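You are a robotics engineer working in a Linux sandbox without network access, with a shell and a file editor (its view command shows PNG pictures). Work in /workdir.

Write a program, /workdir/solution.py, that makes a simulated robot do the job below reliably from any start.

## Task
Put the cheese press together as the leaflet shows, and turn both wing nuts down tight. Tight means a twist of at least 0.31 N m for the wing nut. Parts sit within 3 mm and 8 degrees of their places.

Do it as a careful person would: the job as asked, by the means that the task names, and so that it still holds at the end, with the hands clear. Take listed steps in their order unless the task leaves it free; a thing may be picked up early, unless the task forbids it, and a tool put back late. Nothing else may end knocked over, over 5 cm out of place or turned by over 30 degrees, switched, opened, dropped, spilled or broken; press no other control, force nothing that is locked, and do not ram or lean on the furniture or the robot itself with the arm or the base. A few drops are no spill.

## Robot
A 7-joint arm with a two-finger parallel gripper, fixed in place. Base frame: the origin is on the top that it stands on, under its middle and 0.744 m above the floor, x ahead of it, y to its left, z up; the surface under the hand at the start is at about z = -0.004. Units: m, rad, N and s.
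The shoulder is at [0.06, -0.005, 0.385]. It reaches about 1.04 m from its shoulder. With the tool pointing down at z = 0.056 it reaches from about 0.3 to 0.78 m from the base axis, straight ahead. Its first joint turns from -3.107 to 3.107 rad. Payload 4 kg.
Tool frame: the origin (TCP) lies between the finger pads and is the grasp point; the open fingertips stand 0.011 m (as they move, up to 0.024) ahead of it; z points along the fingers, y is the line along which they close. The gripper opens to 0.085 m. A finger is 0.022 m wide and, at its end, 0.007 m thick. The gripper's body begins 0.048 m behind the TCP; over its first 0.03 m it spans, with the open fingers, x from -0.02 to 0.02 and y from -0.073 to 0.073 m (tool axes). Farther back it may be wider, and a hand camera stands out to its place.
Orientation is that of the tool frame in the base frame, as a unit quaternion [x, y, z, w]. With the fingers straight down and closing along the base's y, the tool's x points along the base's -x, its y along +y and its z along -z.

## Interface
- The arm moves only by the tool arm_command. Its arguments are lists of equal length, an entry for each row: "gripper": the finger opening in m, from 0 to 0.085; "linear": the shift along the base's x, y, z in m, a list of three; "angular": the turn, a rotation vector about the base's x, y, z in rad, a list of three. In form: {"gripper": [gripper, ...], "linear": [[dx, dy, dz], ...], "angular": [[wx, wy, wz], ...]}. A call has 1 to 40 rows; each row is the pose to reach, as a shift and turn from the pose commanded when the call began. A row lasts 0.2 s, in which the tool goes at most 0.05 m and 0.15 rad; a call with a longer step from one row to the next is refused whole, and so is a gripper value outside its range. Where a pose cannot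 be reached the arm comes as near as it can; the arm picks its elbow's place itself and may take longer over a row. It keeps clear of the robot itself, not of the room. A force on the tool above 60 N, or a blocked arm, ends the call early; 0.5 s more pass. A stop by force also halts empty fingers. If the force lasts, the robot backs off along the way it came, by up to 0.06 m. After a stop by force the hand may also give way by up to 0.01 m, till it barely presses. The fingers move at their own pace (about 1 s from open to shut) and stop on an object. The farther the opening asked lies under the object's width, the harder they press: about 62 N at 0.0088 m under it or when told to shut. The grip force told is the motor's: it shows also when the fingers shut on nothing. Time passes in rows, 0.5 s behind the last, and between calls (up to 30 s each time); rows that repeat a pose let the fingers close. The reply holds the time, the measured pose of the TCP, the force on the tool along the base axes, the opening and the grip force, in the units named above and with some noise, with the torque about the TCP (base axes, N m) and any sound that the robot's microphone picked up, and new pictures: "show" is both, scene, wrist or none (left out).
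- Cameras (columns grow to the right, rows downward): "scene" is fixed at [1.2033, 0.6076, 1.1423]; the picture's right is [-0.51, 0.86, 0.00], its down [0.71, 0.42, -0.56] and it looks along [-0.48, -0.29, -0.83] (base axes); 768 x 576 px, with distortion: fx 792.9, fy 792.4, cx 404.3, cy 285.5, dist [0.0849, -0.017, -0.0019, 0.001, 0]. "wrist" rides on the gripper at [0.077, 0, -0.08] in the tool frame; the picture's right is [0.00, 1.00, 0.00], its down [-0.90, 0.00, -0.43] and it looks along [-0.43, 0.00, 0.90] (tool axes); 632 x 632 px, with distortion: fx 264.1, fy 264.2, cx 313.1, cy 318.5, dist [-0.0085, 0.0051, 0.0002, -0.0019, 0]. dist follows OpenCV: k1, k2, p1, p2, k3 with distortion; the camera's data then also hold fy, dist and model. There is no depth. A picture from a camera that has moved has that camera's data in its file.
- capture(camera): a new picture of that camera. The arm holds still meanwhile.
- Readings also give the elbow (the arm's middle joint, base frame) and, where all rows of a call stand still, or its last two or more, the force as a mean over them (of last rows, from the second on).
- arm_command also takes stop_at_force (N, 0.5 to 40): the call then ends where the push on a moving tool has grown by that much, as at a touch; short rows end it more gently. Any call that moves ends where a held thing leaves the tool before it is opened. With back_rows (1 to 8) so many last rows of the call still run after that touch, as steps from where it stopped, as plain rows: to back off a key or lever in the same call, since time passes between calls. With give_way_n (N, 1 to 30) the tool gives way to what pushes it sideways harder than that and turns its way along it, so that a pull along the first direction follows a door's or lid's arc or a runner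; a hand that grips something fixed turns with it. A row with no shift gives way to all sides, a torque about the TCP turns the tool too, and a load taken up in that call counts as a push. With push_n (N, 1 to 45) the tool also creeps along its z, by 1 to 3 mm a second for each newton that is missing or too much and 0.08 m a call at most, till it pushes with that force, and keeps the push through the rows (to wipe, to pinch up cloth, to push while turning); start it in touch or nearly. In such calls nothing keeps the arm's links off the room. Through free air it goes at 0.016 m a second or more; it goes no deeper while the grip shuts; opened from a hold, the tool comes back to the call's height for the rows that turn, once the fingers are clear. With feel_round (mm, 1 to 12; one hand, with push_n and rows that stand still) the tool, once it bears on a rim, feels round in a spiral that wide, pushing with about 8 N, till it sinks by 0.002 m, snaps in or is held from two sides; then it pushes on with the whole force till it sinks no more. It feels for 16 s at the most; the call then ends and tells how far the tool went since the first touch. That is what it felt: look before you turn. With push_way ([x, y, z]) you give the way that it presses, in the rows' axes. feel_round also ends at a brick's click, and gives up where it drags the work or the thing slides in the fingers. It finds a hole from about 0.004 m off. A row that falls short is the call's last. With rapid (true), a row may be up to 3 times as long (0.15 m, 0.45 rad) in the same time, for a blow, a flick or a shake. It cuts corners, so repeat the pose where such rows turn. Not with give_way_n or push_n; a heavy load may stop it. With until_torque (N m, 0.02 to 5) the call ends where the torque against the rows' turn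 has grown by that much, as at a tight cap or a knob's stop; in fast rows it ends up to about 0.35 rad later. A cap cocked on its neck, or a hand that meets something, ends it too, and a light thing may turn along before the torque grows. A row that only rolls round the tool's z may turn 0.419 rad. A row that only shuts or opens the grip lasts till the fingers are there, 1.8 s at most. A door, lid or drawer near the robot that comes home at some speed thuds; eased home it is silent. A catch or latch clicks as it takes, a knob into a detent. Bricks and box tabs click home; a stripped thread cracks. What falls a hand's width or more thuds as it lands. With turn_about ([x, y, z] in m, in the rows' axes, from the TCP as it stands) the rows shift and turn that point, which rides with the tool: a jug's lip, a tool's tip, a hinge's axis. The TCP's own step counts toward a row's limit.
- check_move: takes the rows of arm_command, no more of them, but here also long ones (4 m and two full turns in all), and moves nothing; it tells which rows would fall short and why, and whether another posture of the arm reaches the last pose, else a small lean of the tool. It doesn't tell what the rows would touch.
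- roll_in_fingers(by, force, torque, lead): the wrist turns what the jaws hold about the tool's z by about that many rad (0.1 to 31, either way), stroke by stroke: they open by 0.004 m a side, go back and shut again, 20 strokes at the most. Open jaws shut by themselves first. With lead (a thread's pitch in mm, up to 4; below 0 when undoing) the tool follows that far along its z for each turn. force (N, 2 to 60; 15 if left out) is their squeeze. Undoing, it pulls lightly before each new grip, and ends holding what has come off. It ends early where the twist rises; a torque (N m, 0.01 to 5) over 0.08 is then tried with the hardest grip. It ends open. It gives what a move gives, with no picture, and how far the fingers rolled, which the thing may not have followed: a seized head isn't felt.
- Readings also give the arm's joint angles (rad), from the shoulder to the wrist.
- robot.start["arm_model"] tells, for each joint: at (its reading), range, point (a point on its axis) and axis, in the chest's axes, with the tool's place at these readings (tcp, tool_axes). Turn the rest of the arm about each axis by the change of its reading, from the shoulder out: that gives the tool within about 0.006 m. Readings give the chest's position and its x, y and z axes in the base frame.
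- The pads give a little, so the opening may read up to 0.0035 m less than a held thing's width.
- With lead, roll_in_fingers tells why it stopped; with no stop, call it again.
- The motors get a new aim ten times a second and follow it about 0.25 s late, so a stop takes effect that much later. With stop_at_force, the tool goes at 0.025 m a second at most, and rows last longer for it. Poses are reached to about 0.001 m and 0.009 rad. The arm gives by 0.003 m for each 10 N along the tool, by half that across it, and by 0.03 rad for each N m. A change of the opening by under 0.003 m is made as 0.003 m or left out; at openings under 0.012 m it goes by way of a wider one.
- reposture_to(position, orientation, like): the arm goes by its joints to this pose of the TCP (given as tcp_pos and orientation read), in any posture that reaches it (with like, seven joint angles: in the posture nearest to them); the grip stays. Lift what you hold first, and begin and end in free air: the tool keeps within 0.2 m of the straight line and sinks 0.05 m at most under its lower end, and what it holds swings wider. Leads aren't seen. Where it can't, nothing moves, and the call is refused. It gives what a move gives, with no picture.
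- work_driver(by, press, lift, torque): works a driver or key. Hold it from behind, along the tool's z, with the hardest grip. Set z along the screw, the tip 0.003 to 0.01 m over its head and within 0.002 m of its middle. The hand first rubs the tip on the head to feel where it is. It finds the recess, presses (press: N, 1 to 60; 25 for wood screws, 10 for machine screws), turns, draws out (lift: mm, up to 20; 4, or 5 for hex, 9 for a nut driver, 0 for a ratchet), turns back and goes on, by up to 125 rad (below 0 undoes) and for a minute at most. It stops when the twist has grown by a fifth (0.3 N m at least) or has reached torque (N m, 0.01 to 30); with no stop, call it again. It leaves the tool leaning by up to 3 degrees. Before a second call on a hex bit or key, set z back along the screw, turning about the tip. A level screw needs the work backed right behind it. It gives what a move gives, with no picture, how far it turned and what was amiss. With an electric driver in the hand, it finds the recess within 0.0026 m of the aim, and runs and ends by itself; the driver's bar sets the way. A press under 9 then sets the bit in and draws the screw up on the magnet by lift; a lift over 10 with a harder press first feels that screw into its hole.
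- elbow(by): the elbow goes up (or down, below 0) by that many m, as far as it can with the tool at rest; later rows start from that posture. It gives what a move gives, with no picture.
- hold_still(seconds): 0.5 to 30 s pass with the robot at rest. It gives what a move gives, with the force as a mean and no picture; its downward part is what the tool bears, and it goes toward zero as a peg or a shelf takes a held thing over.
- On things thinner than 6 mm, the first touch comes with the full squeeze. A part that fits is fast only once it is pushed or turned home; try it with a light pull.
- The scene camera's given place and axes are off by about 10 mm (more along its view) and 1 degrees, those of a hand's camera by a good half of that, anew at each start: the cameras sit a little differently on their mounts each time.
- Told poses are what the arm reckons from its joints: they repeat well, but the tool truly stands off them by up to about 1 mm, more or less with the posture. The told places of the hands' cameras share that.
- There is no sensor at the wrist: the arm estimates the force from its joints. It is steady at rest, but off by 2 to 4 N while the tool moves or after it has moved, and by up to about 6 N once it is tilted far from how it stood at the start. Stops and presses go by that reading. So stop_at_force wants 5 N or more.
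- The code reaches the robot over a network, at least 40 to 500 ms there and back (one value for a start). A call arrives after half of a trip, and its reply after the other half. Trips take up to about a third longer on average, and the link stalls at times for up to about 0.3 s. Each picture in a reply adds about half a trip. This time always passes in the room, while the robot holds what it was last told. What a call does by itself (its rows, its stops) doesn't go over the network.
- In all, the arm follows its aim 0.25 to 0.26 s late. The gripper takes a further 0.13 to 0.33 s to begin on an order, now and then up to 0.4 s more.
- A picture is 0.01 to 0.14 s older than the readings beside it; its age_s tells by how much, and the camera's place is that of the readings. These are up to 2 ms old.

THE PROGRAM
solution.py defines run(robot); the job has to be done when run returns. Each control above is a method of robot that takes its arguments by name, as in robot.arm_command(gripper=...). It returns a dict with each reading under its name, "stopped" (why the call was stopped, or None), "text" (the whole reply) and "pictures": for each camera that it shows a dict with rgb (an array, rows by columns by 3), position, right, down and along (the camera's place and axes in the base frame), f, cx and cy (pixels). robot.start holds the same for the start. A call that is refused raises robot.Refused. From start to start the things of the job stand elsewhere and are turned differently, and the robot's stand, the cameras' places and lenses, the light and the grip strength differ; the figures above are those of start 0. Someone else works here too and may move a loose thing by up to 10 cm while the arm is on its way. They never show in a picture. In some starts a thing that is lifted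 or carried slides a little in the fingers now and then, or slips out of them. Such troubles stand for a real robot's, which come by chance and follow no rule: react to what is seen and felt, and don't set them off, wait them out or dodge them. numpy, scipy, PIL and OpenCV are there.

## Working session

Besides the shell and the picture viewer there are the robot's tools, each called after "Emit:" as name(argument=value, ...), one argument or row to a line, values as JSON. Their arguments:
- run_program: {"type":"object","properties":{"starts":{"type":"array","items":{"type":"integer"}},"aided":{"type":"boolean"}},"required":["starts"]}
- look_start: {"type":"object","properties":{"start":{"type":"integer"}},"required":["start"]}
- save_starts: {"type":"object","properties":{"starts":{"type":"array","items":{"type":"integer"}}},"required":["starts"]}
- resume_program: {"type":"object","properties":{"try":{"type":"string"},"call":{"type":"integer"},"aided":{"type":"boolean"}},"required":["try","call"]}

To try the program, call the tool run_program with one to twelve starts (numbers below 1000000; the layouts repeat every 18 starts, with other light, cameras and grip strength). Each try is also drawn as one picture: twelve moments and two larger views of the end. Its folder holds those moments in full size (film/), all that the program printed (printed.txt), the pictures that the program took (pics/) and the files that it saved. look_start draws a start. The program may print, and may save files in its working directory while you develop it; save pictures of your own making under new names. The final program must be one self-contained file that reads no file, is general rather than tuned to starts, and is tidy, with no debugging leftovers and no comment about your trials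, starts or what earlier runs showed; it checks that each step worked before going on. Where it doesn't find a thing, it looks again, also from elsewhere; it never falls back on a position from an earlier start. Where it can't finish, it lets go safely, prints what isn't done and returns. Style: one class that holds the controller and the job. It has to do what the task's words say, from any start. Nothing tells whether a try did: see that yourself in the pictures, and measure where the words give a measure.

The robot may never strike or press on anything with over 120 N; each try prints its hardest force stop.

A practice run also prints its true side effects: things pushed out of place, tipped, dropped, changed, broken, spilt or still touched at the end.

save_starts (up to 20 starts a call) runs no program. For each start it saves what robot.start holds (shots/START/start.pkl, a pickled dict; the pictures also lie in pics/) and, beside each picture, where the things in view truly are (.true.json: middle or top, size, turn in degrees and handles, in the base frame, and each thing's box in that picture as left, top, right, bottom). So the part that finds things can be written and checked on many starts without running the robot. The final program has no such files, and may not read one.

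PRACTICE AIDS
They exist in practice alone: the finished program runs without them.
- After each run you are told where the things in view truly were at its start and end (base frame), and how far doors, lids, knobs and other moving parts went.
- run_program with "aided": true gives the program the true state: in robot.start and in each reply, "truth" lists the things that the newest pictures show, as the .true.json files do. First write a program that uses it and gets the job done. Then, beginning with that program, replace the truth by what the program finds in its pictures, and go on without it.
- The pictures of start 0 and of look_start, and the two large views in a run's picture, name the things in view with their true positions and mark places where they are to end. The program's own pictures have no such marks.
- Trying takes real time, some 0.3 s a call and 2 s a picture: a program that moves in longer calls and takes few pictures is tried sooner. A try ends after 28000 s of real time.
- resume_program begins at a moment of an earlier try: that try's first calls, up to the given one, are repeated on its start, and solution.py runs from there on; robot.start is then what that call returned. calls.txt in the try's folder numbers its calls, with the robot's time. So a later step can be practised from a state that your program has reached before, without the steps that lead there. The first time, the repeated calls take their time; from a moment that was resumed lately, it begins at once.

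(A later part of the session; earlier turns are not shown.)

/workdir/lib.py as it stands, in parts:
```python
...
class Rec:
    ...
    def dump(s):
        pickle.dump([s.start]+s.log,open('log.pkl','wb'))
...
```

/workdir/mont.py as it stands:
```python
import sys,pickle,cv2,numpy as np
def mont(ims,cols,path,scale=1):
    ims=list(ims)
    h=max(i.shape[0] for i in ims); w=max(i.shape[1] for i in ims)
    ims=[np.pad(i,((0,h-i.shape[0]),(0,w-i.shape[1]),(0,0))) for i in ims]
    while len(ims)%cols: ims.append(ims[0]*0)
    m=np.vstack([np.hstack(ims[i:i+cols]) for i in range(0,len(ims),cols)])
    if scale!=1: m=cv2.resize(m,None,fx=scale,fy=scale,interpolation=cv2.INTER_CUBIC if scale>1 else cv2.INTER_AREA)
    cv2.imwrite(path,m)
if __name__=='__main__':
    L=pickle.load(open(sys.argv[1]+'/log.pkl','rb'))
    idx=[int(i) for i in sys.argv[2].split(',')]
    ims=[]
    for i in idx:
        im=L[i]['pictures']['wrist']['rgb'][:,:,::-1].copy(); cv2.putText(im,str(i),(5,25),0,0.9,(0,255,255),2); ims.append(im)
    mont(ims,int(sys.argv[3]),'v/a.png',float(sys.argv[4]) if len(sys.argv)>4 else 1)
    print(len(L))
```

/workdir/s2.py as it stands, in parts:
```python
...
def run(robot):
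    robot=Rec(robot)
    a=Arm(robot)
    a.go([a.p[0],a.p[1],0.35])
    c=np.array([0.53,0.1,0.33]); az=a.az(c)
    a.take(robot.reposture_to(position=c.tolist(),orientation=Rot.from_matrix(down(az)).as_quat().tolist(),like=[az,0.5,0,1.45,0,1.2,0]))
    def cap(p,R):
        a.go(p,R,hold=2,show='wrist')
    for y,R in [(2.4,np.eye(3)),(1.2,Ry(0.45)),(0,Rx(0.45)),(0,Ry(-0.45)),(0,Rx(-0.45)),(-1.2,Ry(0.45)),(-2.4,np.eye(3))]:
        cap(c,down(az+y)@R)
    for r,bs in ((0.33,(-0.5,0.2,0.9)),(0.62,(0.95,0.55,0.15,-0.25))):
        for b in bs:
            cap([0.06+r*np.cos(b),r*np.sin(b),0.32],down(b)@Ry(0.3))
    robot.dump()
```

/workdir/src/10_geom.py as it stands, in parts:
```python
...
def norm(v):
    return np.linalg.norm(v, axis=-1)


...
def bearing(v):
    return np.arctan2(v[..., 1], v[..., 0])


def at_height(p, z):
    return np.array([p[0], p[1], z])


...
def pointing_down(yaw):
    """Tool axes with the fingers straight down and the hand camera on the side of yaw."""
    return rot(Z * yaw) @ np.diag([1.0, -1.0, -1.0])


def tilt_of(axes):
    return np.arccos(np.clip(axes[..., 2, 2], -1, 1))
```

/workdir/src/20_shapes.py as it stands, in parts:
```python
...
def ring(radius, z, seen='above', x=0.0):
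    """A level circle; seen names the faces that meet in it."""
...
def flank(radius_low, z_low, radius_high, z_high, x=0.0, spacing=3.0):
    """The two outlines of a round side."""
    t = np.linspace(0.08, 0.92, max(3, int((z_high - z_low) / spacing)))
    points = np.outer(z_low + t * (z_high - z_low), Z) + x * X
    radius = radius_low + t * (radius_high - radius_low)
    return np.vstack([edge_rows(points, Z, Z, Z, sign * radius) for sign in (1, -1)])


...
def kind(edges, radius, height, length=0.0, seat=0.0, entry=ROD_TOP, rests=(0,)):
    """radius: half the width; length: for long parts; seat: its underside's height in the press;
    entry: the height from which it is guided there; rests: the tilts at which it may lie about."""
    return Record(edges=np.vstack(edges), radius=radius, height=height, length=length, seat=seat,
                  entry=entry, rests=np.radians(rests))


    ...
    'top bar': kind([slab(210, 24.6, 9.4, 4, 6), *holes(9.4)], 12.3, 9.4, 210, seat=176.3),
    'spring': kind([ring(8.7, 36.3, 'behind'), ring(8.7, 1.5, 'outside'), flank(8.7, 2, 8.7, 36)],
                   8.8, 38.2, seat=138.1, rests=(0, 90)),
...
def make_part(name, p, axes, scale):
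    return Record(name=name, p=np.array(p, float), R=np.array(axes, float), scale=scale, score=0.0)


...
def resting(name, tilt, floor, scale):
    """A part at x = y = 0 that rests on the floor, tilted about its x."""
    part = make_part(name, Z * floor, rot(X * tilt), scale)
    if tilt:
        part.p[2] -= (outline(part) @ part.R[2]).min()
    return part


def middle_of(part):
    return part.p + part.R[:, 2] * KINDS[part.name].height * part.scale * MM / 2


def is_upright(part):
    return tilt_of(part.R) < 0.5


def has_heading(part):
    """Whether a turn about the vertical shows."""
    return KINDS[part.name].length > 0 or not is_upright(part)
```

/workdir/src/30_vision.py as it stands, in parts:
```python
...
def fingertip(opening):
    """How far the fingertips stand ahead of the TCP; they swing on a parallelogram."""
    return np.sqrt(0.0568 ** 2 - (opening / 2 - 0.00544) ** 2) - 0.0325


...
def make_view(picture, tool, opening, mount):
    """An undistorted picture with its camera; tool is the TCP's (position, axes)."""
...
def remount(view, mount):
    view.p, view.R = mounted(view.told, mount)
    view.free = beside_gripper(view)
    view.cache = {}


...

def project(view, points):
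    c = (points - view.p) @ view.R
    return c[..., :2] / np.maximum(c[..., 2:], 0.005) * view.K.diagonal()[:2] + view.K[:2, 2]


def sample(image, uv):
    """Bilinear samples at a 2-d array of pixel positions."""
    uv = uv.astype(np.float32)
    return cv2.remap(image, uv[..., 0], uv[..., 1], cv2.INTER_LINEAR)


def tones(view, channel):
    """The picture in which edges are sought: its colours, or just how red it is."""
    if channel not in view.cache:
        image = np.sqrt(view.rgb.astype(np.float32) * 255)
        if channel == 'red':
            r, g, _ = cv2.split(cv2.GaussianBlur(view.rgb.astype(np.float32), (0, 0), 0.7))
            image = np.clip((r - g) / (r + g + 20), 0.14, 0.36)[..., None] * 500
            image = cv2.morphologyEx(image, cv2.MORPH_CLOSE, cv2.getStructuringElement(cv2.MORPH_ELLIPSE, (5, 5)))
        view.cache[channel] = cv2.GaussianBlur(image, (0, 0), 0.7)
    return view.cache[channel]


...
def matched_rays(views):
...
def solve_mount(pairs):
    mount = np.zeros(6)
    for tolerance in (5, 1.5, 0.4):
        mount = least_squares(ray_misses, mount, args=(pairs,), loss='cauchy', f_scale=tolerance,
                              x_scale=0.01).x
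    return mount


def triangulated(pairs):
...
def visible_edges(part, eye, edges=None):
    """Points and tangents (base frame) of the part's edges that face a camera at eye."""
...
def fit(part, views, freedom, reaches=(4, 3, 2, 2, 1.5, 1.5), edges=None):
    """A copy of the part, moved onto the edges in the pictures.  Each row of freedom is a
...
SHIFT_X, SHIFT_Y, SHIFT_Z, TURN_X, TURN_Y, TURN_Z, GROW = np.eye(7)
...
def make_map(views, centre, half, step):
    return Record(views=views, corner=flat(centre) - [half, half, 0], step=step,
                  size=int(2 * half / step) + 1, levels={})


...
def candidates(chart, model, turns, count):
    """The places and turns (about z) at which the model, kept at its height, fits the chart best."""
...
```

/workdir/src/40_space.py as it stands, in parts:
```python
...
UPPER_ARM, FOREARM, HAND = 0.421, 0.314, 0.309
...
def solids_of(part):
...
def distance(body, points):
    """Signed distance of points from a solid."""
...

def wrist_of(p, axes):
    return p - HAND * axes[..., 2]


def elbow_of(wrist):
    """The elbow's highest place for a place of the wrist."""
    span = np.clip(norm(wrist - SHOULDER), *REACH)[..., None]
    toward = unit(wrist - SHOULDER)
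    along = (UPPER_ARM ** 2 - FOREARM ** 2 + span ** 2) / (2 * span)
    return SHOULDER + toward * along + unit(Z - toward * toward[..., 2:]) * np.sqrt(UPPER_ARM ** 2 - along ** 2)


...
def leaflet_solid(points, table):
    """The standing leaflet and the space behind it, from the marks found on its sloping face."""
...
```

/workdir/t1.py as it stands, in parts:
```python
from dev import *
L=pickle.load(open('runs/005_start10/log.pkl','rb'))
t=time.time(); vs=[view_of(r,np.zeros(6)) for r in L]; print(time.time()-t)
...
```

Emit:
run_program(
  starts=[0,2,4,8,11,17],
  aided=true,
)

```text
start 0: the program ran to its end; ended at 51 s after 16 calls; force stops 0; side effects: none; picture: runs/010_start0/film.png
truly, at the start (base frame, m): cheese press stand middle [0.442, 0.228, 0.096], turned -179.0 degrees; whey pan middle [0.642, 0.275, 0.006], turned 91.0 degrees; cheese mould middle [0.643, 0.135, 0.03], turned 1.0 degrees; follower disc middle [0.763, 0.156, 0.021], turned 91.0 degrees; pusher block middle [0.759, 0.311, 0.038], turned -40.0 degrees; pressure bar middle [0.88, 0.214, 0.005], turned 80.0 degrees; top bar middle [0.768, 0.028, 0.001], turned -11.0 degrees; coil spring middle [0.492, 0.088, 0.015], turned 147.0 degrees; thrust collar middle [0.603, 0.053, 0.0], turned 53.0 degrees; coil spring middle [0.783, 0.096, 0.015], turned -89.0 degrees; thrust collar middle [0.642, 0.275, 0.004], turned 91.0 degrees; wing nut middle [0.733, 0.096, 0.007], turned 1.0 degrees; wing nut middle [0.752, 0.217, 0.007], turned 179.0 degrees; cheese press leaflet middle [0.442, -0.078, 0.124], turned 180.0 degrees
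truly, at the end (base frame, m): cheese press stand middle [0.442, 0.228, 0.096], turned -179.0 degrees; whey pan middle [0.642, 0.275, 0.006], turned 91.0 degrees; cheese mould middle [0.643, 0.135, 0.03], turned 1.0 degrees; follower disc middle [0.763, 0.156, 0.021], turned 91.0 degrees; pusher block middle [0.759, 0.311, 0.038], turned -40.0 degrees; pressure bar middle [0.88, 0.214, 0.005], turned 80.0 degrees; top bar middle [0.768, 0.028, 0.001], turned -11.0 degrees; coil spring middle [0.492, 0.088, 0.015], turned 147.0 degrees; thrust collar middle [0.603, 0.053, 0.0], turned 53.0 degrees; coil spring middle [0.783, 0.096, 0.015], turned -89.0 degrees; thrust collar middle [0.642, 0.275, 0.004], turned 91.0 degrees; wing nut middle [0.733, 0.096, 0.007], turned 1.0 degrees; wing nut middle [0.752, 0.217, 0.007], turned 179.0 degrees; cheese press leaflet middle [0.442, -0.078, 0.124], turned 180.0 degrees

start 2: the program ran to its end; ended at 54 s after 16 calls; force stops 0; side effects: none; picture: runs/010_start2/film.png
truly, at the start (base frame, m): cheese press stand middle [0.358, 0.109, 0.095], turned -130.0 degrees; whey pan middle [0.452, 0.291, 0.006], turned 140.0 degrees; cheese mould middle [0.563, 0.121, 0.03], turned 50.0 degrees; follower disc middle [0.621, 0.306, 0.021], turned -130.0 degrees; pusher block middle [0.496, 0.403, 0.038], turned -46.0 degrees; pressure bar middle [0.648, 0.407, 0.005], turned 142.0 degrees; top bar middle [0.727, 0.239, 0.001], turned 34.0 degrees; coil spring middle [0.572, 0.209, 0.015], turned -146.0 degrees; thrust collar middle [0.572, 0.364, 0.001], turned 132.0 degrees; coil spring middle [0.541, 0.429, 0.015], turned -121.0 degrees; thrust collar middle [0.452, 0.291, 0.005], turned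 140.0 degrees; wing nut middle [0.648, 0.244, 0.008], turned 50.0 degrees; wing nut middle [0.506, 0.19, 0.004], turned -14.0 degrees; cheese press leaflet middle [0.592, -0.087, 0.129], turned -130.0 degrees
truly, at the end (base frame, m): cheese press stand middle [0.358, 0.109, 0.095], turned -130.0 degrees; whey pan middle [0.452, 0.291, 0.006], turned 140.0 degrees; cheese mould middle [0.563, 0.121, 0.03], turned 50.0 degrees; follower disc middle [0.621, 0.306, 0.021], turned -130.0 degrees; pusher block middle [0.496, 0.403, 0.038], turned -46.0 degrees; pressure bar middle [0.648, 0.407, 0.005], turned 142.0 degrees; top bar middle [0.727, 0.239, 0.001], turned 34.0 degrees; coil spring middle [0.572, 0.209, 0.015], turned -146.0 degrees; thrust collar middle [0.572, 0.364, 0.001], turned 132.0 degrees; coil spring middle [0.541, 0.429, 0.015], turned -121.0 degrees; thrust collar middle [0.452, 0.291, 0.005], turned 140.0 degrees; wing nut middle [0.648, 0.244, 0.008], turned 50.0 degrees; wing nut middle [0.506, 0.19, 0.004], turned -14.0 degrees; cheese press leaflet middle [0.592, -0.087, 0.129], turned -130.0 degrees

start 4: the program ran to its end; ended at 57 s after 16 calls; force stops 0; side effects: none; picture: runs/010_start4/film.png
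truly, at the start (base frame, m): cheese press stand middle [0.313, 0.209, 0.099], turned -141.0 degrees; whey pan middle [0.44, 0.369, 0.006], turned -141.0 degrees; cheese mould middle [0.528, 0.26, 0.032], turned 39.0 degrees; follower disc middle [0.609, 0.351, 0.022], turned -141.0 degrees; pusher block middle [0.531, 0.416, 0.04], turned -141.0 degrees; pressure bar middle [0.608, 0.518, 0.005], turned -49.0 degrees; top bar middle [0.719, 0.274, 0.002], turned 55.0 degrees; coil spring middle [0.594, 0.435, 0.016], turned -18.0 degrees; thrust collar middle [0.511, 0.478, 0.001], turned -117.0 degrees; coil spring middle [0.556, 0.492, 0.016], turned 11.0 degrees; thrust collar middle [0.44, 0.369, 0.005], turned 129.0 degrees; wing nut middle [0.623, 0.285, 0.008], turned 39.0 degrees; wing nut middle [0.564, 0.391, 0.008], turned -141.0 degrees; cheese press leaflet middle [0.512, -0.03, 0.127], turned -142.0 degrees
truly, at the end (base frame, m): cheese press stand middle [0.313, 0.209, 0.099], turned -141.0 degrees; whey pan middle [0.44, 0.369, 0.006], turned -141.0 degrees; cheese mould middle [0.528, 0.26, 0.032], turned 39.0 degrees; follower disc middle [0.609, 0.351, 0.022], turned -141.0 degrees; pusher block middle [0.531, 0.416, 0.04], turned -141.0 degrees; pressure bar middle [0.608, 0.518, 0.005], turned -49.0 degrees; top bar middle [0.719, 0.274, 0.002], turned 55.0 degrees; coil spring middle [0.594, 0.435, 0.016], turned -18.0 degrees; thrust collar middle [0.511, 0.478, 0.001], turned -117.0 degrees; coil spring middle [0.556, 0.492, 0.016], turned 11.0 degrees; thrust collar middle [0.44, 0.369, 0.005], turned 129.0 degrees; wing nut middle [0.623, 0.285, 0.008], turned 39.0 degrees; wing nut middle [0.564, 0.391, 0.008], turned -141.0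 degrees; cheese press leaflet middle [0.512, -0.03, 0.127], turned -142.0 degrees

start 8: the program ran to its end; ended at 52 s after 16 calls; force stops 0; side effects: none; picture: runs/010_start8/film.png
truly, at the start (base frame, m): cheese press stand middle [0.382, 0.117, 0.098], turned -175.0 degrees; whey pan middle [0.577, 0.178, 0.006], turned -175.0 degrees; cheese mould middle [0.582, 0.049, 0.031], turned 6.0 degrees; follower disc middle [0.707, 0.069, 0.022], turned -175.0 degrees; pusher block middle [0.468, -0.026, 0.039], turned 8.0 degrees; pressure bar middle [0.803, 0.119, 0.006], turned 98.0 degrees; top bar middle [0.768, -0.035, 0.002], turned 11.0 degrees; coil spring middle [0.763, 0.114, 0.016], turned 95.0 degrees; thrust collar middle [0.74, 0.175, 0.001], turned 99.0 degrees; coil spring middle [0.747, 0.012, 0.016], turned -85.0 degrees; thrust collar middle [0.577, 0.178, 0.005], turned 95.0 degrees; wing nut middle [0.729, 0.241, 0.004], turned -109.0 degrees; wing nut middle [0.687, 0.164, 0.004], turned 29.0 degrees; cheese press leaflet middle [0.384, -0.186, 0.125], turned -180.0 degrees
truly, at the end (base frame, m): cheese press stand middle [0.382, 0.117, 0.098], turned -175.0 degrees; whey pan middle [0.577, 0.178, 0.006], turned -175.0 degrees; cheese mould middle [0.582, 0.049, 0.031], turned 6.0 degrees; follower disc middle [0.707, 0.069, 0.022], turned -175.0 degrees; pusher block middle [0.468, -0.026, 0.039], turned 8.0 degrees; pressure bar middle [0.803, 0.119, 0.006], turned 98.0 degrees; top bar middle [0.768, -0.035, 0.002], turned 11.0 degrees; coil spring middle [0.763, 0.114, 0.016], turned 95.0 degrees; thrust collar middle [0.74, 0.175, 0.001], turned 99.0 degrees; coil spring middle [0.747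, 0.012, 0.016], turned -85.0 degrees; thrust collar middle [0.577, 0.178, 0.005], turned 95.0 degrees; wing nut middle [0.729, 0.241, 0.004], turned -109.0 degrees; wing nut middle [0.687, 0.164, 0.004], turned 29.0 degrees; cheese press leaflet middle [0.384, -0.186, 0.125], turned -180.0 degrees

start 11: the program ran to its end; ended at 51 s after 16 calls; force stops 0; side effects: none; picture: runs/010_start11/film.png
truly, at the start (base frame, m): cheese press stand middle [0.422, 0.036, 0.101], turned 178.0 degrees; whey pan middle [0.623, 0.076, 0.009], turned 178.0 degrees; cheese mould middle [0.623, -0.087, 0.034], turned 4.0 degrees; follower disc middle [0.74, -0.047, 0.025], turned 178.0 degrees; pusher block middle [0.723, 0.054, 0.042], turned -92.0 degrees; pressure bar middle [0.862, 0.013, 0.008], turned 77.0 degrees; top bar middle [0.801, -0.159, 0.005], turned -6.0 degrees; coil spring middle [0.772, 0.081, 0.019], turned -16.0 degrees; thrust collar middle [0.794, 0.039, 0.004], turned 86.0 degrees; coil spring middle [0.779, -0.112, 0.019], turned -93.0 degrees; thrust collar middle [0.623, 0.076, 0.008], turned 88.0 degrees; wing nut middle [0.461, -0.096, 0.007], turned 167.0 degrees; wing nut middle [0.732, 0.013, 0.011], turned 178.0 degrees
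truly, at the end (base frame, m): cheese press stand middle [0.422, 0.036, 0.101], turned 178.0 degrees; whey pan middle [0.623, 0.076, 0.009], turned 178.0 degrees; cheese mould middle [0.623, -0.087, 0.034], turned 4.0 degrees; follower disc middle [0.74, -0.047, 0.025], turned 178.0 degrees; pusher block middle [0.723, 0.054, 0.042], turned -92.0 degrees; pressure bar middle [0.862, 0.013, 0.008], turned 77.0 degrees; top bar middle [0.801, -0.159, 0.005], turned -6.0 degrees; coil spring middle [0.772, 0.081, 0.019], turned -16.0 degrees; thrust collar middle [0.794, 0.039, 0.004], turned 86.0 degrees; coil spring middle [0.779, -0.112, 0.019], turned -93.0 degrees; thrust collar middle [0.623, 0.076, 0.008], turned 88.0 degrees; wing nut middle [0.461, -0.096, 0.007], turned 167.0 degrees; wing nut middle [0.732, 0.013, 0.011], turned 178.0 degrees; cheese press leaflet middle [0.386, -0.261, 0.124], turned 174.0 degrees

start 17: the program ran to its end; ended at 58 s after 16 calls; force stops 0; side effects: none; picture: runs/010_start17/film.png
truly, at the start (base frame, m): cheese press stand middle [0.331, 0.209, 0.1], turned -129.0 degrees; whey pan middle [0.422, 0.393, 0.009], turned 141.0 degrees; cheese mould middle [0.525, 0.302, 0.034], turned 53.0 degrees; follower disc middle [0.591, 0.41, 0.025], turned 141.0 degrees; pusher block middle [0.501, 0.458, 0.042], turned -39.0 degrees; pressure bar middle [0.621, 0.54, 0.008], turned 156.0 degrees; top bar middle [0.72, 0.363, 0.004], turned 34.0 degrees; coil spring middle [0.475, 0.514, 0.018], turned -6.0 degrees; thrust collar middle [0.538, 0.186, 0.004], turned -89.0 degrees; coil spring middle [0.496, 0.543, 0.018], turned 139.0 degrees; thrust collar middle [0.422, 0.393, 0.007],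 turned 141.0 degrees; wing nut middle [0.619, 0.349, 0.011], turned 51.0 degrees; wing nut middle [0.538, 0.44, 0.011], turned -129.0 degrees; cheese press leaflet middle [0.576, 0.028, 0.128], turned -129.0 degrees
truly, at the end (base frame, m): cheese press stand middle [0.331, 0.209, 0.1], turned -129.0 degrees; whey pan middle [0.422, 0.393, 0.009], turned 141.0 degrees; cheese mould middle [0.525, 0.302, 0.034], turned 53.0 degrees; follower disc middle [0.591, 0.41, 0.025], turned 141.0 degrees; pusher block middle [0.501, 0.458, 0.042], turned -39.0 degrees; pressure bar middle [0.621, 0.54, 0.008], turned 156.0 degrees; top bar middle [0.72, 0.363, 0.004], turned 34.0 degrees; coil spring middle [0.475, 0.514, 0.018], turned -6.0 degrees; thrust collar middle [0.538, 0.186, 0.004], turned -89.0 degrees; coil spring middle [0.496, 0.543, 0.018], turned 139.0 degrees; thrust collar middle [0.422, 0.393, 0.007], turned 141.0 degrees; wing nut middle [0.619, 0.349, 0.011], turned 51.0 degrees; wing nut middle [0.538, 0.44, 0.011], turned -129.0 degrees; cheese press leaflet middle [0.576, 0.028, 0.128], turned -129.0 degrees
```

```bash
cd /workdir && cat > src/45_find.py <<'E'


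# ---------------------------------------------------------------------------------------------
# Finding the things on the table
# ---------------------------------------------------------------------------------------------

def table_height(points):
    """The height that most marks near the robot's feet share."""
    z = points[np.abs(points[:, 2]) < 0.04, 2]
    levels = np.arange(-0.035, 0.035, 0.0005)
    return levels[np.argmax(np.exp(-((z - levels[:, None]) / 0.003) ** 2).sum(1))]


def best_views(views, point, count=6):
    """The nearest views that show the point."""
    showing = [view for view in views if sample(view.free, project(view, point)[None, None])[0, 0]]
    return sorted(showing, key=lambda view: norm(view.p - point))[:count]


def refit(part, views):
    """The part, moved level onto its edges in the pictures."""
    freedom = [SHIFT_X, SHIFT_Y] + [TURN_Z] * has_heading(part)
    return fit(part, best_views(views, middle_of(part)), freedom)


def find_stand(views, centre, half, table):
    chart = make_map(views, centre, half, 0.004)
    guesses = [guess for scale in (0.94, 0.98, 1.02, 1.06)
               for guess in candidates(chart, resting('stand', 0, table, scale), np.arange(0, np.pi, 0.035), 2)]
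    freedom = [SHIFT_X, SHIFT_Y, SHIFT_Z, TURN_Z, GROW]
    return max((fit(guess, views, freedom, (5, 4, 3, 3, 2, 2, 1.5, 1.5, 1.5)) for guess in guesses),
               key=lambda stand: stand.score)


def is_taken(part, bodies):
    """Whether the part would stand in or right above one of the solids."""
    spec, middle = KINDS[part.name], middle_of(part)
    column = np.linspace(at_height(middle, part.p[2] + 0.001), middle - Z * 0.001, 3)
    return any(distance(body, column).min() < min(0.7 * spec.radius * MM, 0.012) for body in bodies)


def sightings(name, chart, floor, scale, bodies):
    """Where parts of that name may lie on a floor, best first."""
    spec, found = KINDS[name], []
    for tilt in spec.rests:
        model = resting(name, tilt, floor, scale)
        step = chart.step / (0.5 * max(spec.length, spec.height) * MM)
        turns = np.arange(0, 2 * np.pi if tilt else np.pi, step) if has_heading(model) else [0]
        guesses = [guess for guess in candidates(chart, model, turns, 40) if not is_taken(guess, bodies)]
        found += [refit(guess, chart.views) for guess in guesses[:6]]
    return sorted(found, key=lambda part: -part.score)
E
cat > dev.py <<'E'
import glob,pickle,time,sys,json
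for _f in sorted(glob.glob('/workdir/src/*.py')): exec(compile(open(_f).read(),_f,'exec'))
from mont import mont
np.set_printoptions(precision=4,suppress=True,linewidth=170)
NAMES={'cheese press stand':'stand','whey pan':'pan','cheese mould':'mould','follower disc':'follower','pusher block':'pusher','pressure bar':'pressure bar','top bar':'top bar','coil spring':'spring','thrust collar':'collar','wing nut':'nut','cheese press leaflet':'leaflet'}
def view_of(r,mount):
    return make_view(r['pictures']['wrist'],(np.array(r['tcp_pos']),Rotation.from_quat(r['orientation']).as_matrix()),r['width'],mount)
def calib(vs):
    pairs=matched_rays(vs); m=solve_mount(pairs)
    for v in vs: remount(v,m)
    return m,pairs
def overlay(v,part,half=None,k=None,edges=None):
    P,T=visible_edges(part,v.p,edges); uv=project(v,P); ok=sample(v.free,uv[None])[0]>0
    c=(uv.min(0)+uv.max(0))/2; half=half or int(min(316,np.ptp(uv,axis=0).max()*0.6+6)); k=k or 160/half
    M=np.array([[k,0,k*(half-c[0])],[0,k,k*(half-c[1])]])
    im=cv2.warpAffine(v.rgb[:,:,::-1],M,(int(2*half*k),)*2,flags=cv2.INTER_CUBIC)
    for u,o in zip(uv@M[:,:2].T+M[:,2],ok): cv2.circle(im,tuple(np.round(u*8).astype(int)),9,(0,255,0) if o else (255,0,255),-1,cv2.LINE_AA,3)
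    cv2.putText(im,'%s %.2f'%(part.name,part.score),(4,16),0,0.55,(0,255,255),2)
    return im
def truth_of(L):
    out=[]
    for r in L:
        for o in r.get('truth',[]):
            if not any(o['name']==t['name'] and norm(np.array(o['centre'])-t['centre'])<0.01 for t in out): out.append(o)
    return out
E
cat > t2.py <<'E'
from dev import *
for d in sys.argv[1:]:
    L=pickle.load(open(f'runs/{d}/log.pkl','rb')); T=truth_of(L)
    t=time.time(); vs=[view_of(r,np.zeros(6)) for r in L[1:]]
    m,pairs=calib(vs); pts=triangulated(pairs); tz=table_height(pts); lf=leaflet_solid(pts,tz)
    ts=[o for o in T if 'stand' in o['name']][0]; tl=[o for o in T if 'leaflet' in o['name']][0]
    print(d,'mount',np.round(m*1000,1),'table',round(tz,4),'true',ts['foot_top_z'][0],'%.0fs'%(time.time()-t))
    print('  leaflet',lf.p,lf.half,np.degrees(bearing(lf.R[:,0])).round(),np.degrees(tilt_of(lf.R)).round(),'true',tl['centre'],tl['size'],tl['yaw'])
    C=np.array([0.5,0.1,0]); st=find_stand(vs,C,0.55,tz)
    print('  stand',st.p,round(st.scale,4),np.degrees(bearing(st.R[:,0])).round(1),round(st.score,2),'true',ts['centre'],round(ts['size'][0]/0.237,3),ts['yaw'],'%.0fs'%(time.time()-t))
    ch=make_map(vs,C,0.55,0.002); bodies=solids_of(st)+[lf]
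    for name in list(KINDS)[1:]:
        S=sightings(name,ch,st.p[2],st.scale,bodies); n=1+(name in('spring','nut','collar')); s=''; k=0
        for c in S:
            if is_taken(c,bodies): continue
            o=min([o for o in T if NAMES[o['name']]==name],key=lambda o:norm((middle_of(c)-o['centre'])[:2])); e=(middle_of(c)-o['centre'])[:2]*1000
            s+=' | %.2f %s%s'%(c.score,np.round(e,1) if norm(e)<8 else 'FALSE'+str(np.round(c.p[:2],2)),'' if is_upright(c)==(o['tilt']<20) else ' tilt?')
            k+=1
            if k<=n: bodies+=solids_of(c)
            if k>n: break
        print('   %-12s'%name,s,' %.0fs'%(time.time()-t))
E
python3 t2.py 009_start7 010_start0 010_start8
```

```text
009_start7 mount [ -1.5   6.4  -6.    2.2  -2.  -11.8] table 0.003 true -0.006 3s
  leaflet [0.7442 0.0849 0.1331] [0.22   0.1695] -42.0 60.0 true [0.772, 0.075, 0.117] [0.388, 0.178, 0.245] -42.0
  stand [ 0.5566 -0.1685 -0.0053] 1.0494 138.5 0.57 true [0.557, -0.17, 0.1] 1.051 -42.0 4s
   pan           | 0.60 [-0.9  1. ] | 0.28 FALSE[0.46 0.02]  5s
   mould         | 0.60 [-0.3  1. ] | 0.27 FALSE[ 0.41 -0.04]  5s
   follower      | 0.61 [-1.5  1.2] | 0.31 FALSE[0.47 0.03]  5s
   pusher        | 0.56 [-1.3  1.3] | 0.28 FALSE[0.51 0.02] tilt?  7s
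   pressure bar  | 0.66 [-1.2  1. ] | 0.25 FALSE[0.49 0.31]  9s
   top bar       | 0.64 [-0.5  1.6] | 0.29 FALSE[0.31 0.15]  11s
   spring        | 0.36 [-1.9 -0.5] | 0.21 FALSE[0.19 0.07] tilt? | 0.10 FALSE[0.9  0.59]  11s
   nut           | 0.53 [-0.8  0.8] | 0.50 [-0.6  0.8] | 0.33 FALSE[ 0.32 -0.04] tilt?  13s
   collar        | 0.67 [-2.4 -0.7] | 0.60 [-1.7  0.8] | 0.19 FALSE[ 0.23 -0.38]  13s
010_start0 mount [-0.9 -6.4 -0.1 -0.3  6.1 -2.3] table 0.0045 true -0.004 3s
  leaflet [ 0.4506 -0.0597  0.132 ] [0.22   0.1708] 180.0 60.0 true [0.442, -0.078, 0.124] [0.406, 0.186, 0.257] 180.0
  stand [ 0.4426  0.2291 -0.0028] 0.9925 0.6 0.59 true [0.442, 0.228, 0.096] 0.992 -179.0 5s
   pan           | 0.58 [-0.1  1. ] | 0.27 FALSE[0.65 0.14]  5s
   mould         | 0.64 [0.4 0.9] | 0.28 FALSE[0.63 0.25]  5s
   follower      | 0.61 [0.  1.8] | 0.34 FALSE[0.64 0.14]  6s
   pusher        | 0.55 [-0.   1.8] | 0.28 FALSE[0.64 0.17] tilt?  7s
   pressure bar  | 0.68 [-0.   2.1] | 0.23 FALSE[0.76 0.03]  9s
   top bar       | 0.68 [0.3 1.5] | 0.35 FALSE[ 1.02 -0.29]  11s
   spring        | 0.60 [1.2 1.7] | 0.33 [0.4 2.9] | 0.25 FALSE[ 0.8  -0.45] tilt?  11s
   nut           | 0.50 [0.1 1.2] | 0.47 [0.4 1.8] | 0.29 FALSE[ 0.79 -0.38]  13s
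   collar        | 0.67 [0.3 2.4] | 0.65 [0.8 1.9] | 0.26 FALSE[ 0.85 -0.41]  13s
010_start8 mount [-6.9 -7.1  1.6  0.5 -0.7 -3.2] table -0.0025 true -0.003 3s
  leaflet [ 0.4014 -0.1638  0.1246] [0.22   0.1704] -180.0 60.0 true [0.384, -0.186, 0.125] [0.405, 0.186, 0.256] -180.0
  stand [ 0.3821  0.1169 -0.0026] 1.0104 4.8 0.58 true [0.382, 0.117, 0.098] 1.008 -175.0 4s
   pan           | 0.57 [0.6 0.3] | 0.24 FALSE[0.58 0.04]  5s
   mould         | 0.60 [0. 0.] | 0.32 FALSE[0.57 0.17]  5s
   follower      | 0.63 [ 0.3 -0.1] | 0.35 FALSE[0.58 0.05]  6s
   pusher        | 0.57 [0.3 0.2] | 0.25 FALSE[0.6  0.02] tilt?  8s
   pressure bar  | 0.69 [ 0.2 -0.2] | 0.27 FALSE[ 0.76 -0.03]  9s
   top bar       | 0.61 [-0.2  0.7] | 0.27 FALSE[1.03 0.26]  11s
   spring        | 0.48 [ 2.  -0.4] | 0.37 [-1.2  1.3] | 0.23 FALSE[ 0.8  -0.42]  11s
   nut           | 0.56 [ 0.5 -0.8] | 0.48 [ 0.2 -0.5] | 0.29 FALSE[0.75 0.18]  13s
   collar        | 0.70 [-0.4 -0.1] | 0.60 [0.6 1. ] | 0.28 FALSE[ 0.8  -0.29]  13s
```

```bash
cd /workdir && cat > t3.py <<'E'
from dev import *
M10=np.array([-0.3,-3.8,-7.3,0.35,5.7,3.1])/1000
ims=[]
def crops(vs,spots,z,sc,n):
    for xy in spots:
        part=make_part('spring',[*xy,z],np.eye(3),sc)
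        bv=best_views(vs,middle_of(part),30); bv=[bv[i] for i in n if i<len(bv)]
        for v in bv:
            uv=project(v,middle_of(part)); half=0.028/norm(v.p-middle_of(part))*264; k=110/half
            M=np.array([[k,0,k*(half-uv[0])],[0,k,k*(half-uv[1])]])
            im=cv2.warpAffine(v.rgb[:,:,::-1],M,(220,220),flags=cv2.INTER_CUBIC)
            cv2.putText(im,'%.2f'%norm(v.p-middle_of(part)),(4,16),0,0.55,(0,255,255),1); ims.append(im)
L=pickle.load(open('runs/005_start10/log.pkl','rb')); vs=[view_of(r,M10) for r in L[1:]]
crops(vs,[(0.797,-0.046),(0.529,-0.13)],-0.0016,1,[0,1,2,4])
L=pickle.load(open('runs/007_start10/log.pkl','rb')); vs=[view_of(r,M10) for r in L[1:]]
crops(vs,[(0.797,-0.046),(0.529,-0.13)],-0.0016,1,[0,1])
for r,v in zip(L[1:],vs):
    if 0.016<r['width']<0.018: ims.append(cv2.resize(v.rgb[250:450,213:413,::-1],(220,220),interpolation=cv2.INTER_CUBIC))
ims=ims[:16]
for d,m,sp,z in (('009_start7',[-1.5,6.4,-6.,2.2,-2.,-11.8],[(0.223,0.07),(0.583,0.058)],-0.005),('010_start0',[-0.9,-6.4,-0.1,-0.3,6.1,-2.3],[(0.492,0.088),(0.783,0.097)],-0.003)):
    L=pickle.load(open(f'runs/{d}/log.pkl','rb')); vs=[view_of(r,np.array(m)/1000) for r in L[1:]]
    crops(vs,sp,z,1,[0,1,2,3])
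mont(ims,8,'v/a.png')
E
python3 t3.py
```

```text
(no output)
```

View /workdir/v/a.png

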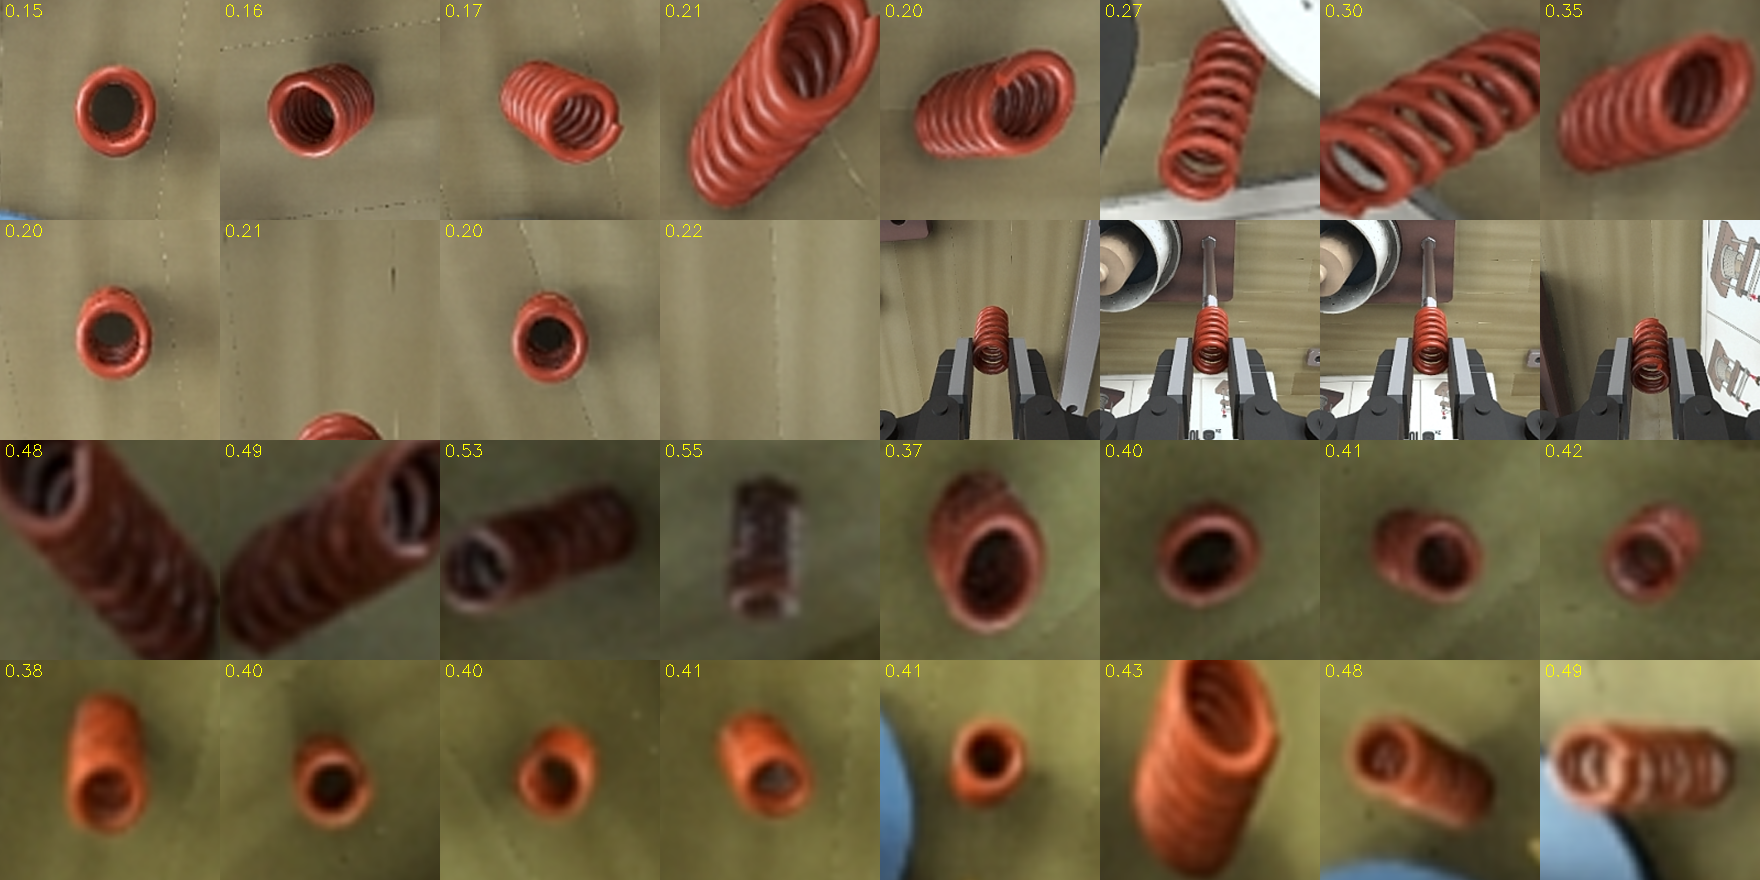

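```bash
cd /workdir && cat > t4.py <<'E'
from dev import *
import dev,os
C={}
for d in ['009_start7','010_start0','010_start8','010_start2','010_start4','010_start11','010_start17']:
    f=f'runs/{d}/cal.pkl'
    L=pickle.load(open(f'runs/{d}/log.pkl','rb')); T=truth_of(L); vs=[view_of(r,np.zeros(6)) for r in L[1:]]
    if not os.path.exists(f):
        m,pairs=calib(vs); pts=triangulated(pairs); st=find_stand(vs,np.array([0.5,0.1,0]),0.55,0.0); lf=leaflet_solid(pts,st.p[2])
        pickle.dump((m,st,lf),open(f,'wb'))
    m,st,lf=pickle.load(open(f,'rb'))
    for v in vs: remount(v,m)
    ts=[o for o in T if 'stand' in o['name']][0]
    print(d,'z err %.1f'%((st.p[2]-ts['foot_top_z'][0])*1000),'scale',round(st.scale,3),round(ts['size'][0]/0.237,3),round(st.score,2))
    ref=np.mean([(refit(make_part(NAMES[o['name']],[*o['centre'][:2],st.p[2]],np.eye(3),st.scale),vs).p-o['centre'])[:2] for o in T if NAMES[o['name']] in('pusher','follower','mould')],0)
    for o in T:
        if 'spring' not in o['name']: continue
        part=make_part('spring',[*o['centre'][:2],st.p[2]],np.eye(3),st.scale); bv=best_views(vs,middle_of(part)); v=bv[0]
        x=v.rgb.astype(float); u=project(v,middle_of(part)).astype(int); w=x[u[1]-14:u[1]+14,u[0]-14:u[0]+14]; q=(w[...,0]-w[...,1])/(w[...,0]+w[...,1]+10)
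        s='   pct %s rgb %s'%(np.percentile(q,[30,60,97]).round(2),np.median(w.reshape(-1,3),0))
        for lo,hi,k,sp in ((0.14,0.36,20,3),(0.14,0.36,20,1),(0.08,0.3,10,1),(0.05,0.4,10,1),(0.1,0.26,10,1)):
            def tones(view,channel):
                r,g,_=cv2.split(cv2.GaussianBlur(view.rgb.astype(np.float32),(0,0),0.7))
                im=np.clip((r-g)/(r+g+k),lo,hi)[...,None]*110/(hi-lo)
                return cv2.GaussianBlur(cv2.morphologyEx(im,cv2.MORPH_CLOSE,cv2.getStructuringElement(cv2.MORPH_ELLIPSE,(5,5))),(0,0),0.7)
            old=dev.tones; dev.tones=tones
            for v in bv: v.cache={}
            KINDS['spring'].edges=np.vstack([ring(8.7,35.0,'behind'),ring(8.7,3.2,'outside'),flank(8.6,2,8.6,36,spacing=sp)])
            c=refit(part,bv); dev.tones=old
            s+=' | %.2f %s'%(c.score,np.round(((c.p-part.p)[:2]-ref)*1000,1))
        print(s)
E
python3 t4.py
```

```text
009_start7 z err 0.7 scale 1.05 1.051 0.57
   pct [0.09 0.27 0.42] rgb [68.  39.  29.5] | 0.27 [-1.5 -2. ] | 0.29 [-1.4 -2. ] | 0.44 [-1.3 -1.1] | 0.45 [-1.1 -1.1] | 0.45 [-1.3 -1. ]
   pct [0.04 0.25 0.41] rgb [94. 71. 47.] | 0.38 [-0.1 -1.7] | 0.42 [-0.5 -2. ] | 0.68 [ 0.3 -0.7] | 0.63 [ 0.3 -0.7] | 0.73 [ 0.3 -0.6]
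010_start0 z err 1.2 scale 0.993 0.992 0.59
   pct [0.04 0.19 0.45] rgb [99. 78. 40.] | 0.65 [ 1.1 -0. ] | 0.71 [1.1 0. ] | 0.75 [ 1.2 -0. ] | 0.68 [ 1. -0.] | 0.75 [ 1.2 -0. ]
   pct [0.03 0.04 0.45] rgb [113.5  93.   54.5] | 0.38 [0.8 0.7] | 0.41 [1.  0.6] | 0.71 [0.3 0.7] | 0.61 [0.3 1. ] | 0.75 [0.3 0.6]
010_start8 z err 0.4 scale 1.01 1.008 0.58
   pct [0.06 0.08 0.33] rgb [124.  99.  62.] | 0.50 [ 1.8 -0.5] | 0.52 [ 2.2 -0.5] | 0.66 [ 1.3 -0.4] | 0.59 [ 1.2 -0.2] | 0.71 [ 1.2 -0.5]
   pct [0.08 0.09 0.39] rgb [142. 109.  67.] | 0.41 [ 0.3 -0.2] | 0.47 [-0.3  0.4] | 0.70 [-0.3  0. ] | 0.59 [-0.3  0.3] | 0.75 [-0.3 -0.1]
010_start2 z err -1.7 scale 0.974 0.975 0.6
   pct [0.25 0.42 0.59] rgb [122.  51.  39.] | 0.67 [ 0.4 -1.3] | 0.71 [ 0.5 -1.5] | 0.71 [ 0.3 -1.5] | 0.71 [ 0.4 -1.6] | 0.67 [ 0.3 -1.5]
   pct [0.06 0.07 0.55] rgb [161. 138. 107.] | 0.44 [0.8 0.3] | 0.45 [0.9 0.6] | 0.57 [1.6 0.6] | 0.53 [1.2 0.5] | 0.57 [1.6 0.5]
010_start4 z err -0.1 scale 1.023 1.021 0.61
   pct [0.1  0.11 0.55] rgb [199.5 156.  125.5] | 0.47 [-0.6  0.2] | 0.50 [-0.7  0.5] | 0.62 [-0.2  0.4] | 0.52 [-0.5  0.4] | 0.62 [-0.3  0.5]
   pct [0.12 0.14 0.51] rgb [202. 146. 118.] | 0.46 [-0.1  0.5] | 0.50 [-0.1  0.6] | 0.59 [0.5 0.6] | 0.52 [0.1 0.6] | 0.59 [0.4 0.4]
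010_start11 z err -0.2 scale 1.006 1.004 0.55
   pct [0.15 0.16 0.49] rgb [193. 136. 109.] | 0.61 [-0.3  0.3] | 0.63 [-0.2  0.3] | 0.69 [-0.4  0.5] | 0.55 [-0.   0.3] | 0.62 [-0.5  0.5]
   pct [0.15 0.17 0.57] rgb [176. 122. 102.] | 0.76 [0.3 0.7] | 0.78 [0.4 0.7] | 0.69 [0.3 0.7] | 0.71 [0.4 0.7] | 0.57 [0.3 0.7]
010_start17 z err 1.0 scale 1.002 1.0 0.61
   pct [0.12 0.13 0.44] rgb [186. 134. 110.] | 0.32 [ 0.2 -0.1] | 0.34 [-0.2  0.1] | 0.41 [0.1 0.5] | 0.38 [-0.3  0.1] | 0.43 [-0.   0.7]
   pct [0.11 0.13 0.44] rgb [193. 146. 120.] | 0.36 [-0.9 -0.9] | 0.36 [-1.1 -0.9] | 0.47 [-0.7 -0.6] | 0.41 [-0.8 -0.7] | 0.47 [-0.5  0.1]
```

```bash
cd /workdir && python3 - <<'E'
s=open('src/30_vision.py').read()
s=s.replace("image = np.clip((r - g) / (r + g + 20), 0.14, 0.36)[..., None] * 500","image = np.clip((r - g) / (r + g + 10), 0.06, 0.38) * 420")
s=s.replace('''def project(view, points):''','''def hide(view, points):
    """Takes what the points enclose out of the view's usable pixels."""
    hull = cv2.convexHull(project(view, points).round().astype(np.int32))
    cv2.fillConvexPoly(view.free, hull, 0)
    cv2.polylines(view.free, [hull], True, 0, 7)


def project(view, points):''')
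open('src/30_vision.py','w').write(s)
s=open('src/20_shapes.py').read()
s=s.replace("kind([ring(8.7, 36.3, 'behind'), ring(8.7, 1.5, 'outside'), flank(8.7, 2, 8.7, 36)],","kind([ring(8.7, 35.0, 'behind'), ring(8.7, 3.2, 'outside'), flank(8.6, 2, 8.6, 36, spacing=1.2)],")
open('src/20_shapes.py','w').write(s)
s=open('src/45_find.py').read()
a=s.index('def table_height'); b=s.index('def best_views')
s=s[:a]+s[b:]
a=s.index('def find_stand'); b=s.index('def is_taken')
s=s[:a]+'''def find_stand(views, centre, half):
    """The stand, which also tells the table's height and the size of all parts."""
    chart = make_map(views, centre, half, 0.004)
    guesses = [guess for table, scale in itertools.product((-0.01, 0.005), (0.94, 0.98, 1.02, 1.06))
               for guess in candidates(chart, resting('stand', 0, table, scale), np.arange(0, np.pi, 0.035), 1)]
    freedom = [SHIFT_X, SHIFT_Y, SHIFT_Z, TURN_Z, GROW]
    return max((fit(guess, views, freedom, (5, 4, 3, 3, 2, 2, 1.5, 1.5, 1.5)) for guess in guesses),
               key=lambda stand: stand.score)


'''+s[b:]
open('src/45_find.py','w').write(s)
s=open('src/40_space.py').read()
s=s.replace('''def wrist_of(p, axes):''','''def clearance(p, axes, spheres, bodies, table):
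    """For tool poses, the least room between the solids and the spheres (tool axes) or the forearm."""
    p, axes = p.reshape(-1, 3), axes.reshape(-1, 3, 3)
    wrist = wrist_of(p, axes)
    forearm = np.linspace(wrist, elbow_of(wrist), 5, axis=1)
    centres = np.concatenate([p[:, None] + spheres[:, :3] @ axes.transpose(0, 2, 1), forearm], 1)
    radii = np.concatenate([spheres[:, 3], np.full(5, 0.06)])
    room = (centres[..., 2] - radii - table)[:, radii > 0.008].min(1)
    for body in bodies:
        near = distance(body, p) < HAND + FOREARM
        room[near] = np.minimum(room[near], (distance(body, centres[near]) - radii).min(1))
    return room


def wrist_of(p, axes):''')
open('src/40_space.py','w').write(s)
E
cat > src/47_grips.py <<'E'


# ---------------------------------------------------------------------------------------------
# Ways to hold a part
# ---------------------------------------------------------------------------------------------

def grip(width, touch, tips, play=0.008, squeeze=0.01, out=0.0):
    """In mm at unit scale: the width held, the height of the touch, the least height of the fingertips
    and, for a pinched wall, its distance from the axis.  In m: the open fingers' play on each side
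    and how far under the width they are told to shut."""
    return Record(width=width, touch=touch, tips=tips, play=play, squeeze=squeeze, out=out)


GRIPS = {
    'pan': grip(2.3, 15, 10.5, play=0.0068, out=59.35),
    'mould': grip(2.3, 58, 46, play=0.01, out=46.15),
    'follower': grip(28.4, 41, 30),
    'pusher': grip(43.6, 62, 50),
    'pressure bar': grip(32.3, 10, 2),
    'top bar': grip(24.6, 6, 1.5),
    'spring': grip(17.4, 25, 16, squeeze=0.006),
    'nut': grip(44, 17, 6),
    'collar': grip(22.6, 5.5, 1.5),
}
RIGHTING_LEAN = np.radians(40)      # how far the hand may lean to its camera's side near the table


def tool_pose(p, axes, hold):
    """The tool's pose, or poses, for a part at p and axes that is held in this way."""
    return p + axes @ hold.p, axes @ hold.R


def held_at(hold, p, axes):
    """The part's position and axes for a pose of the tool."""
    part_axes = axes @ hold.R.T
    return p - part_axes @ hold.p, part_axes


def taken_at(hold, part, p, axes):
    """The same grip, with the tool at p and axes."""
    return Record(**{**vars(hold), 'p': (p - part.p) @ part.R, 'R': part.R.T @ axes})


def make_hold(part, floor, yaw, lean, skew, along):
    """lean turns the hand about its closing line, skew across that; along shifts it on a bar."""
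    spec, k = GRIPS[part.name], part.scale * MM
    axes = pointing_down(yaw) @ rot(Y * lean) @ rot(X * skew)
    width = spec.width * k
    touch = part.p + part.R @ [along, 0, spec.touch * k] + pointing_down(yaw)[:, 1] * spec.out * k * np.sign(
        np.cos(yaw * 0) * 1)
    lowest = part.p[2] + spec.tips * k if is_upright(part) else floor + 0.0015
    tips = lowest + 0.011 * abs(axes[2, 0]) + (width / 2 + spec.play + 0.007) * abs(axes[2, 1])
    depth = min((tips - touch[2]) / axes[2, 2], 0.014)
    hold = Record(width=width, open=width + 2 * spec.play, shut=max(width - spec.squeeze, 0))
    return taken_at(hold, part, touch + axes[:, 2] * (depth - fingertip(width)), axes)
E
```

```text
(no output)
```

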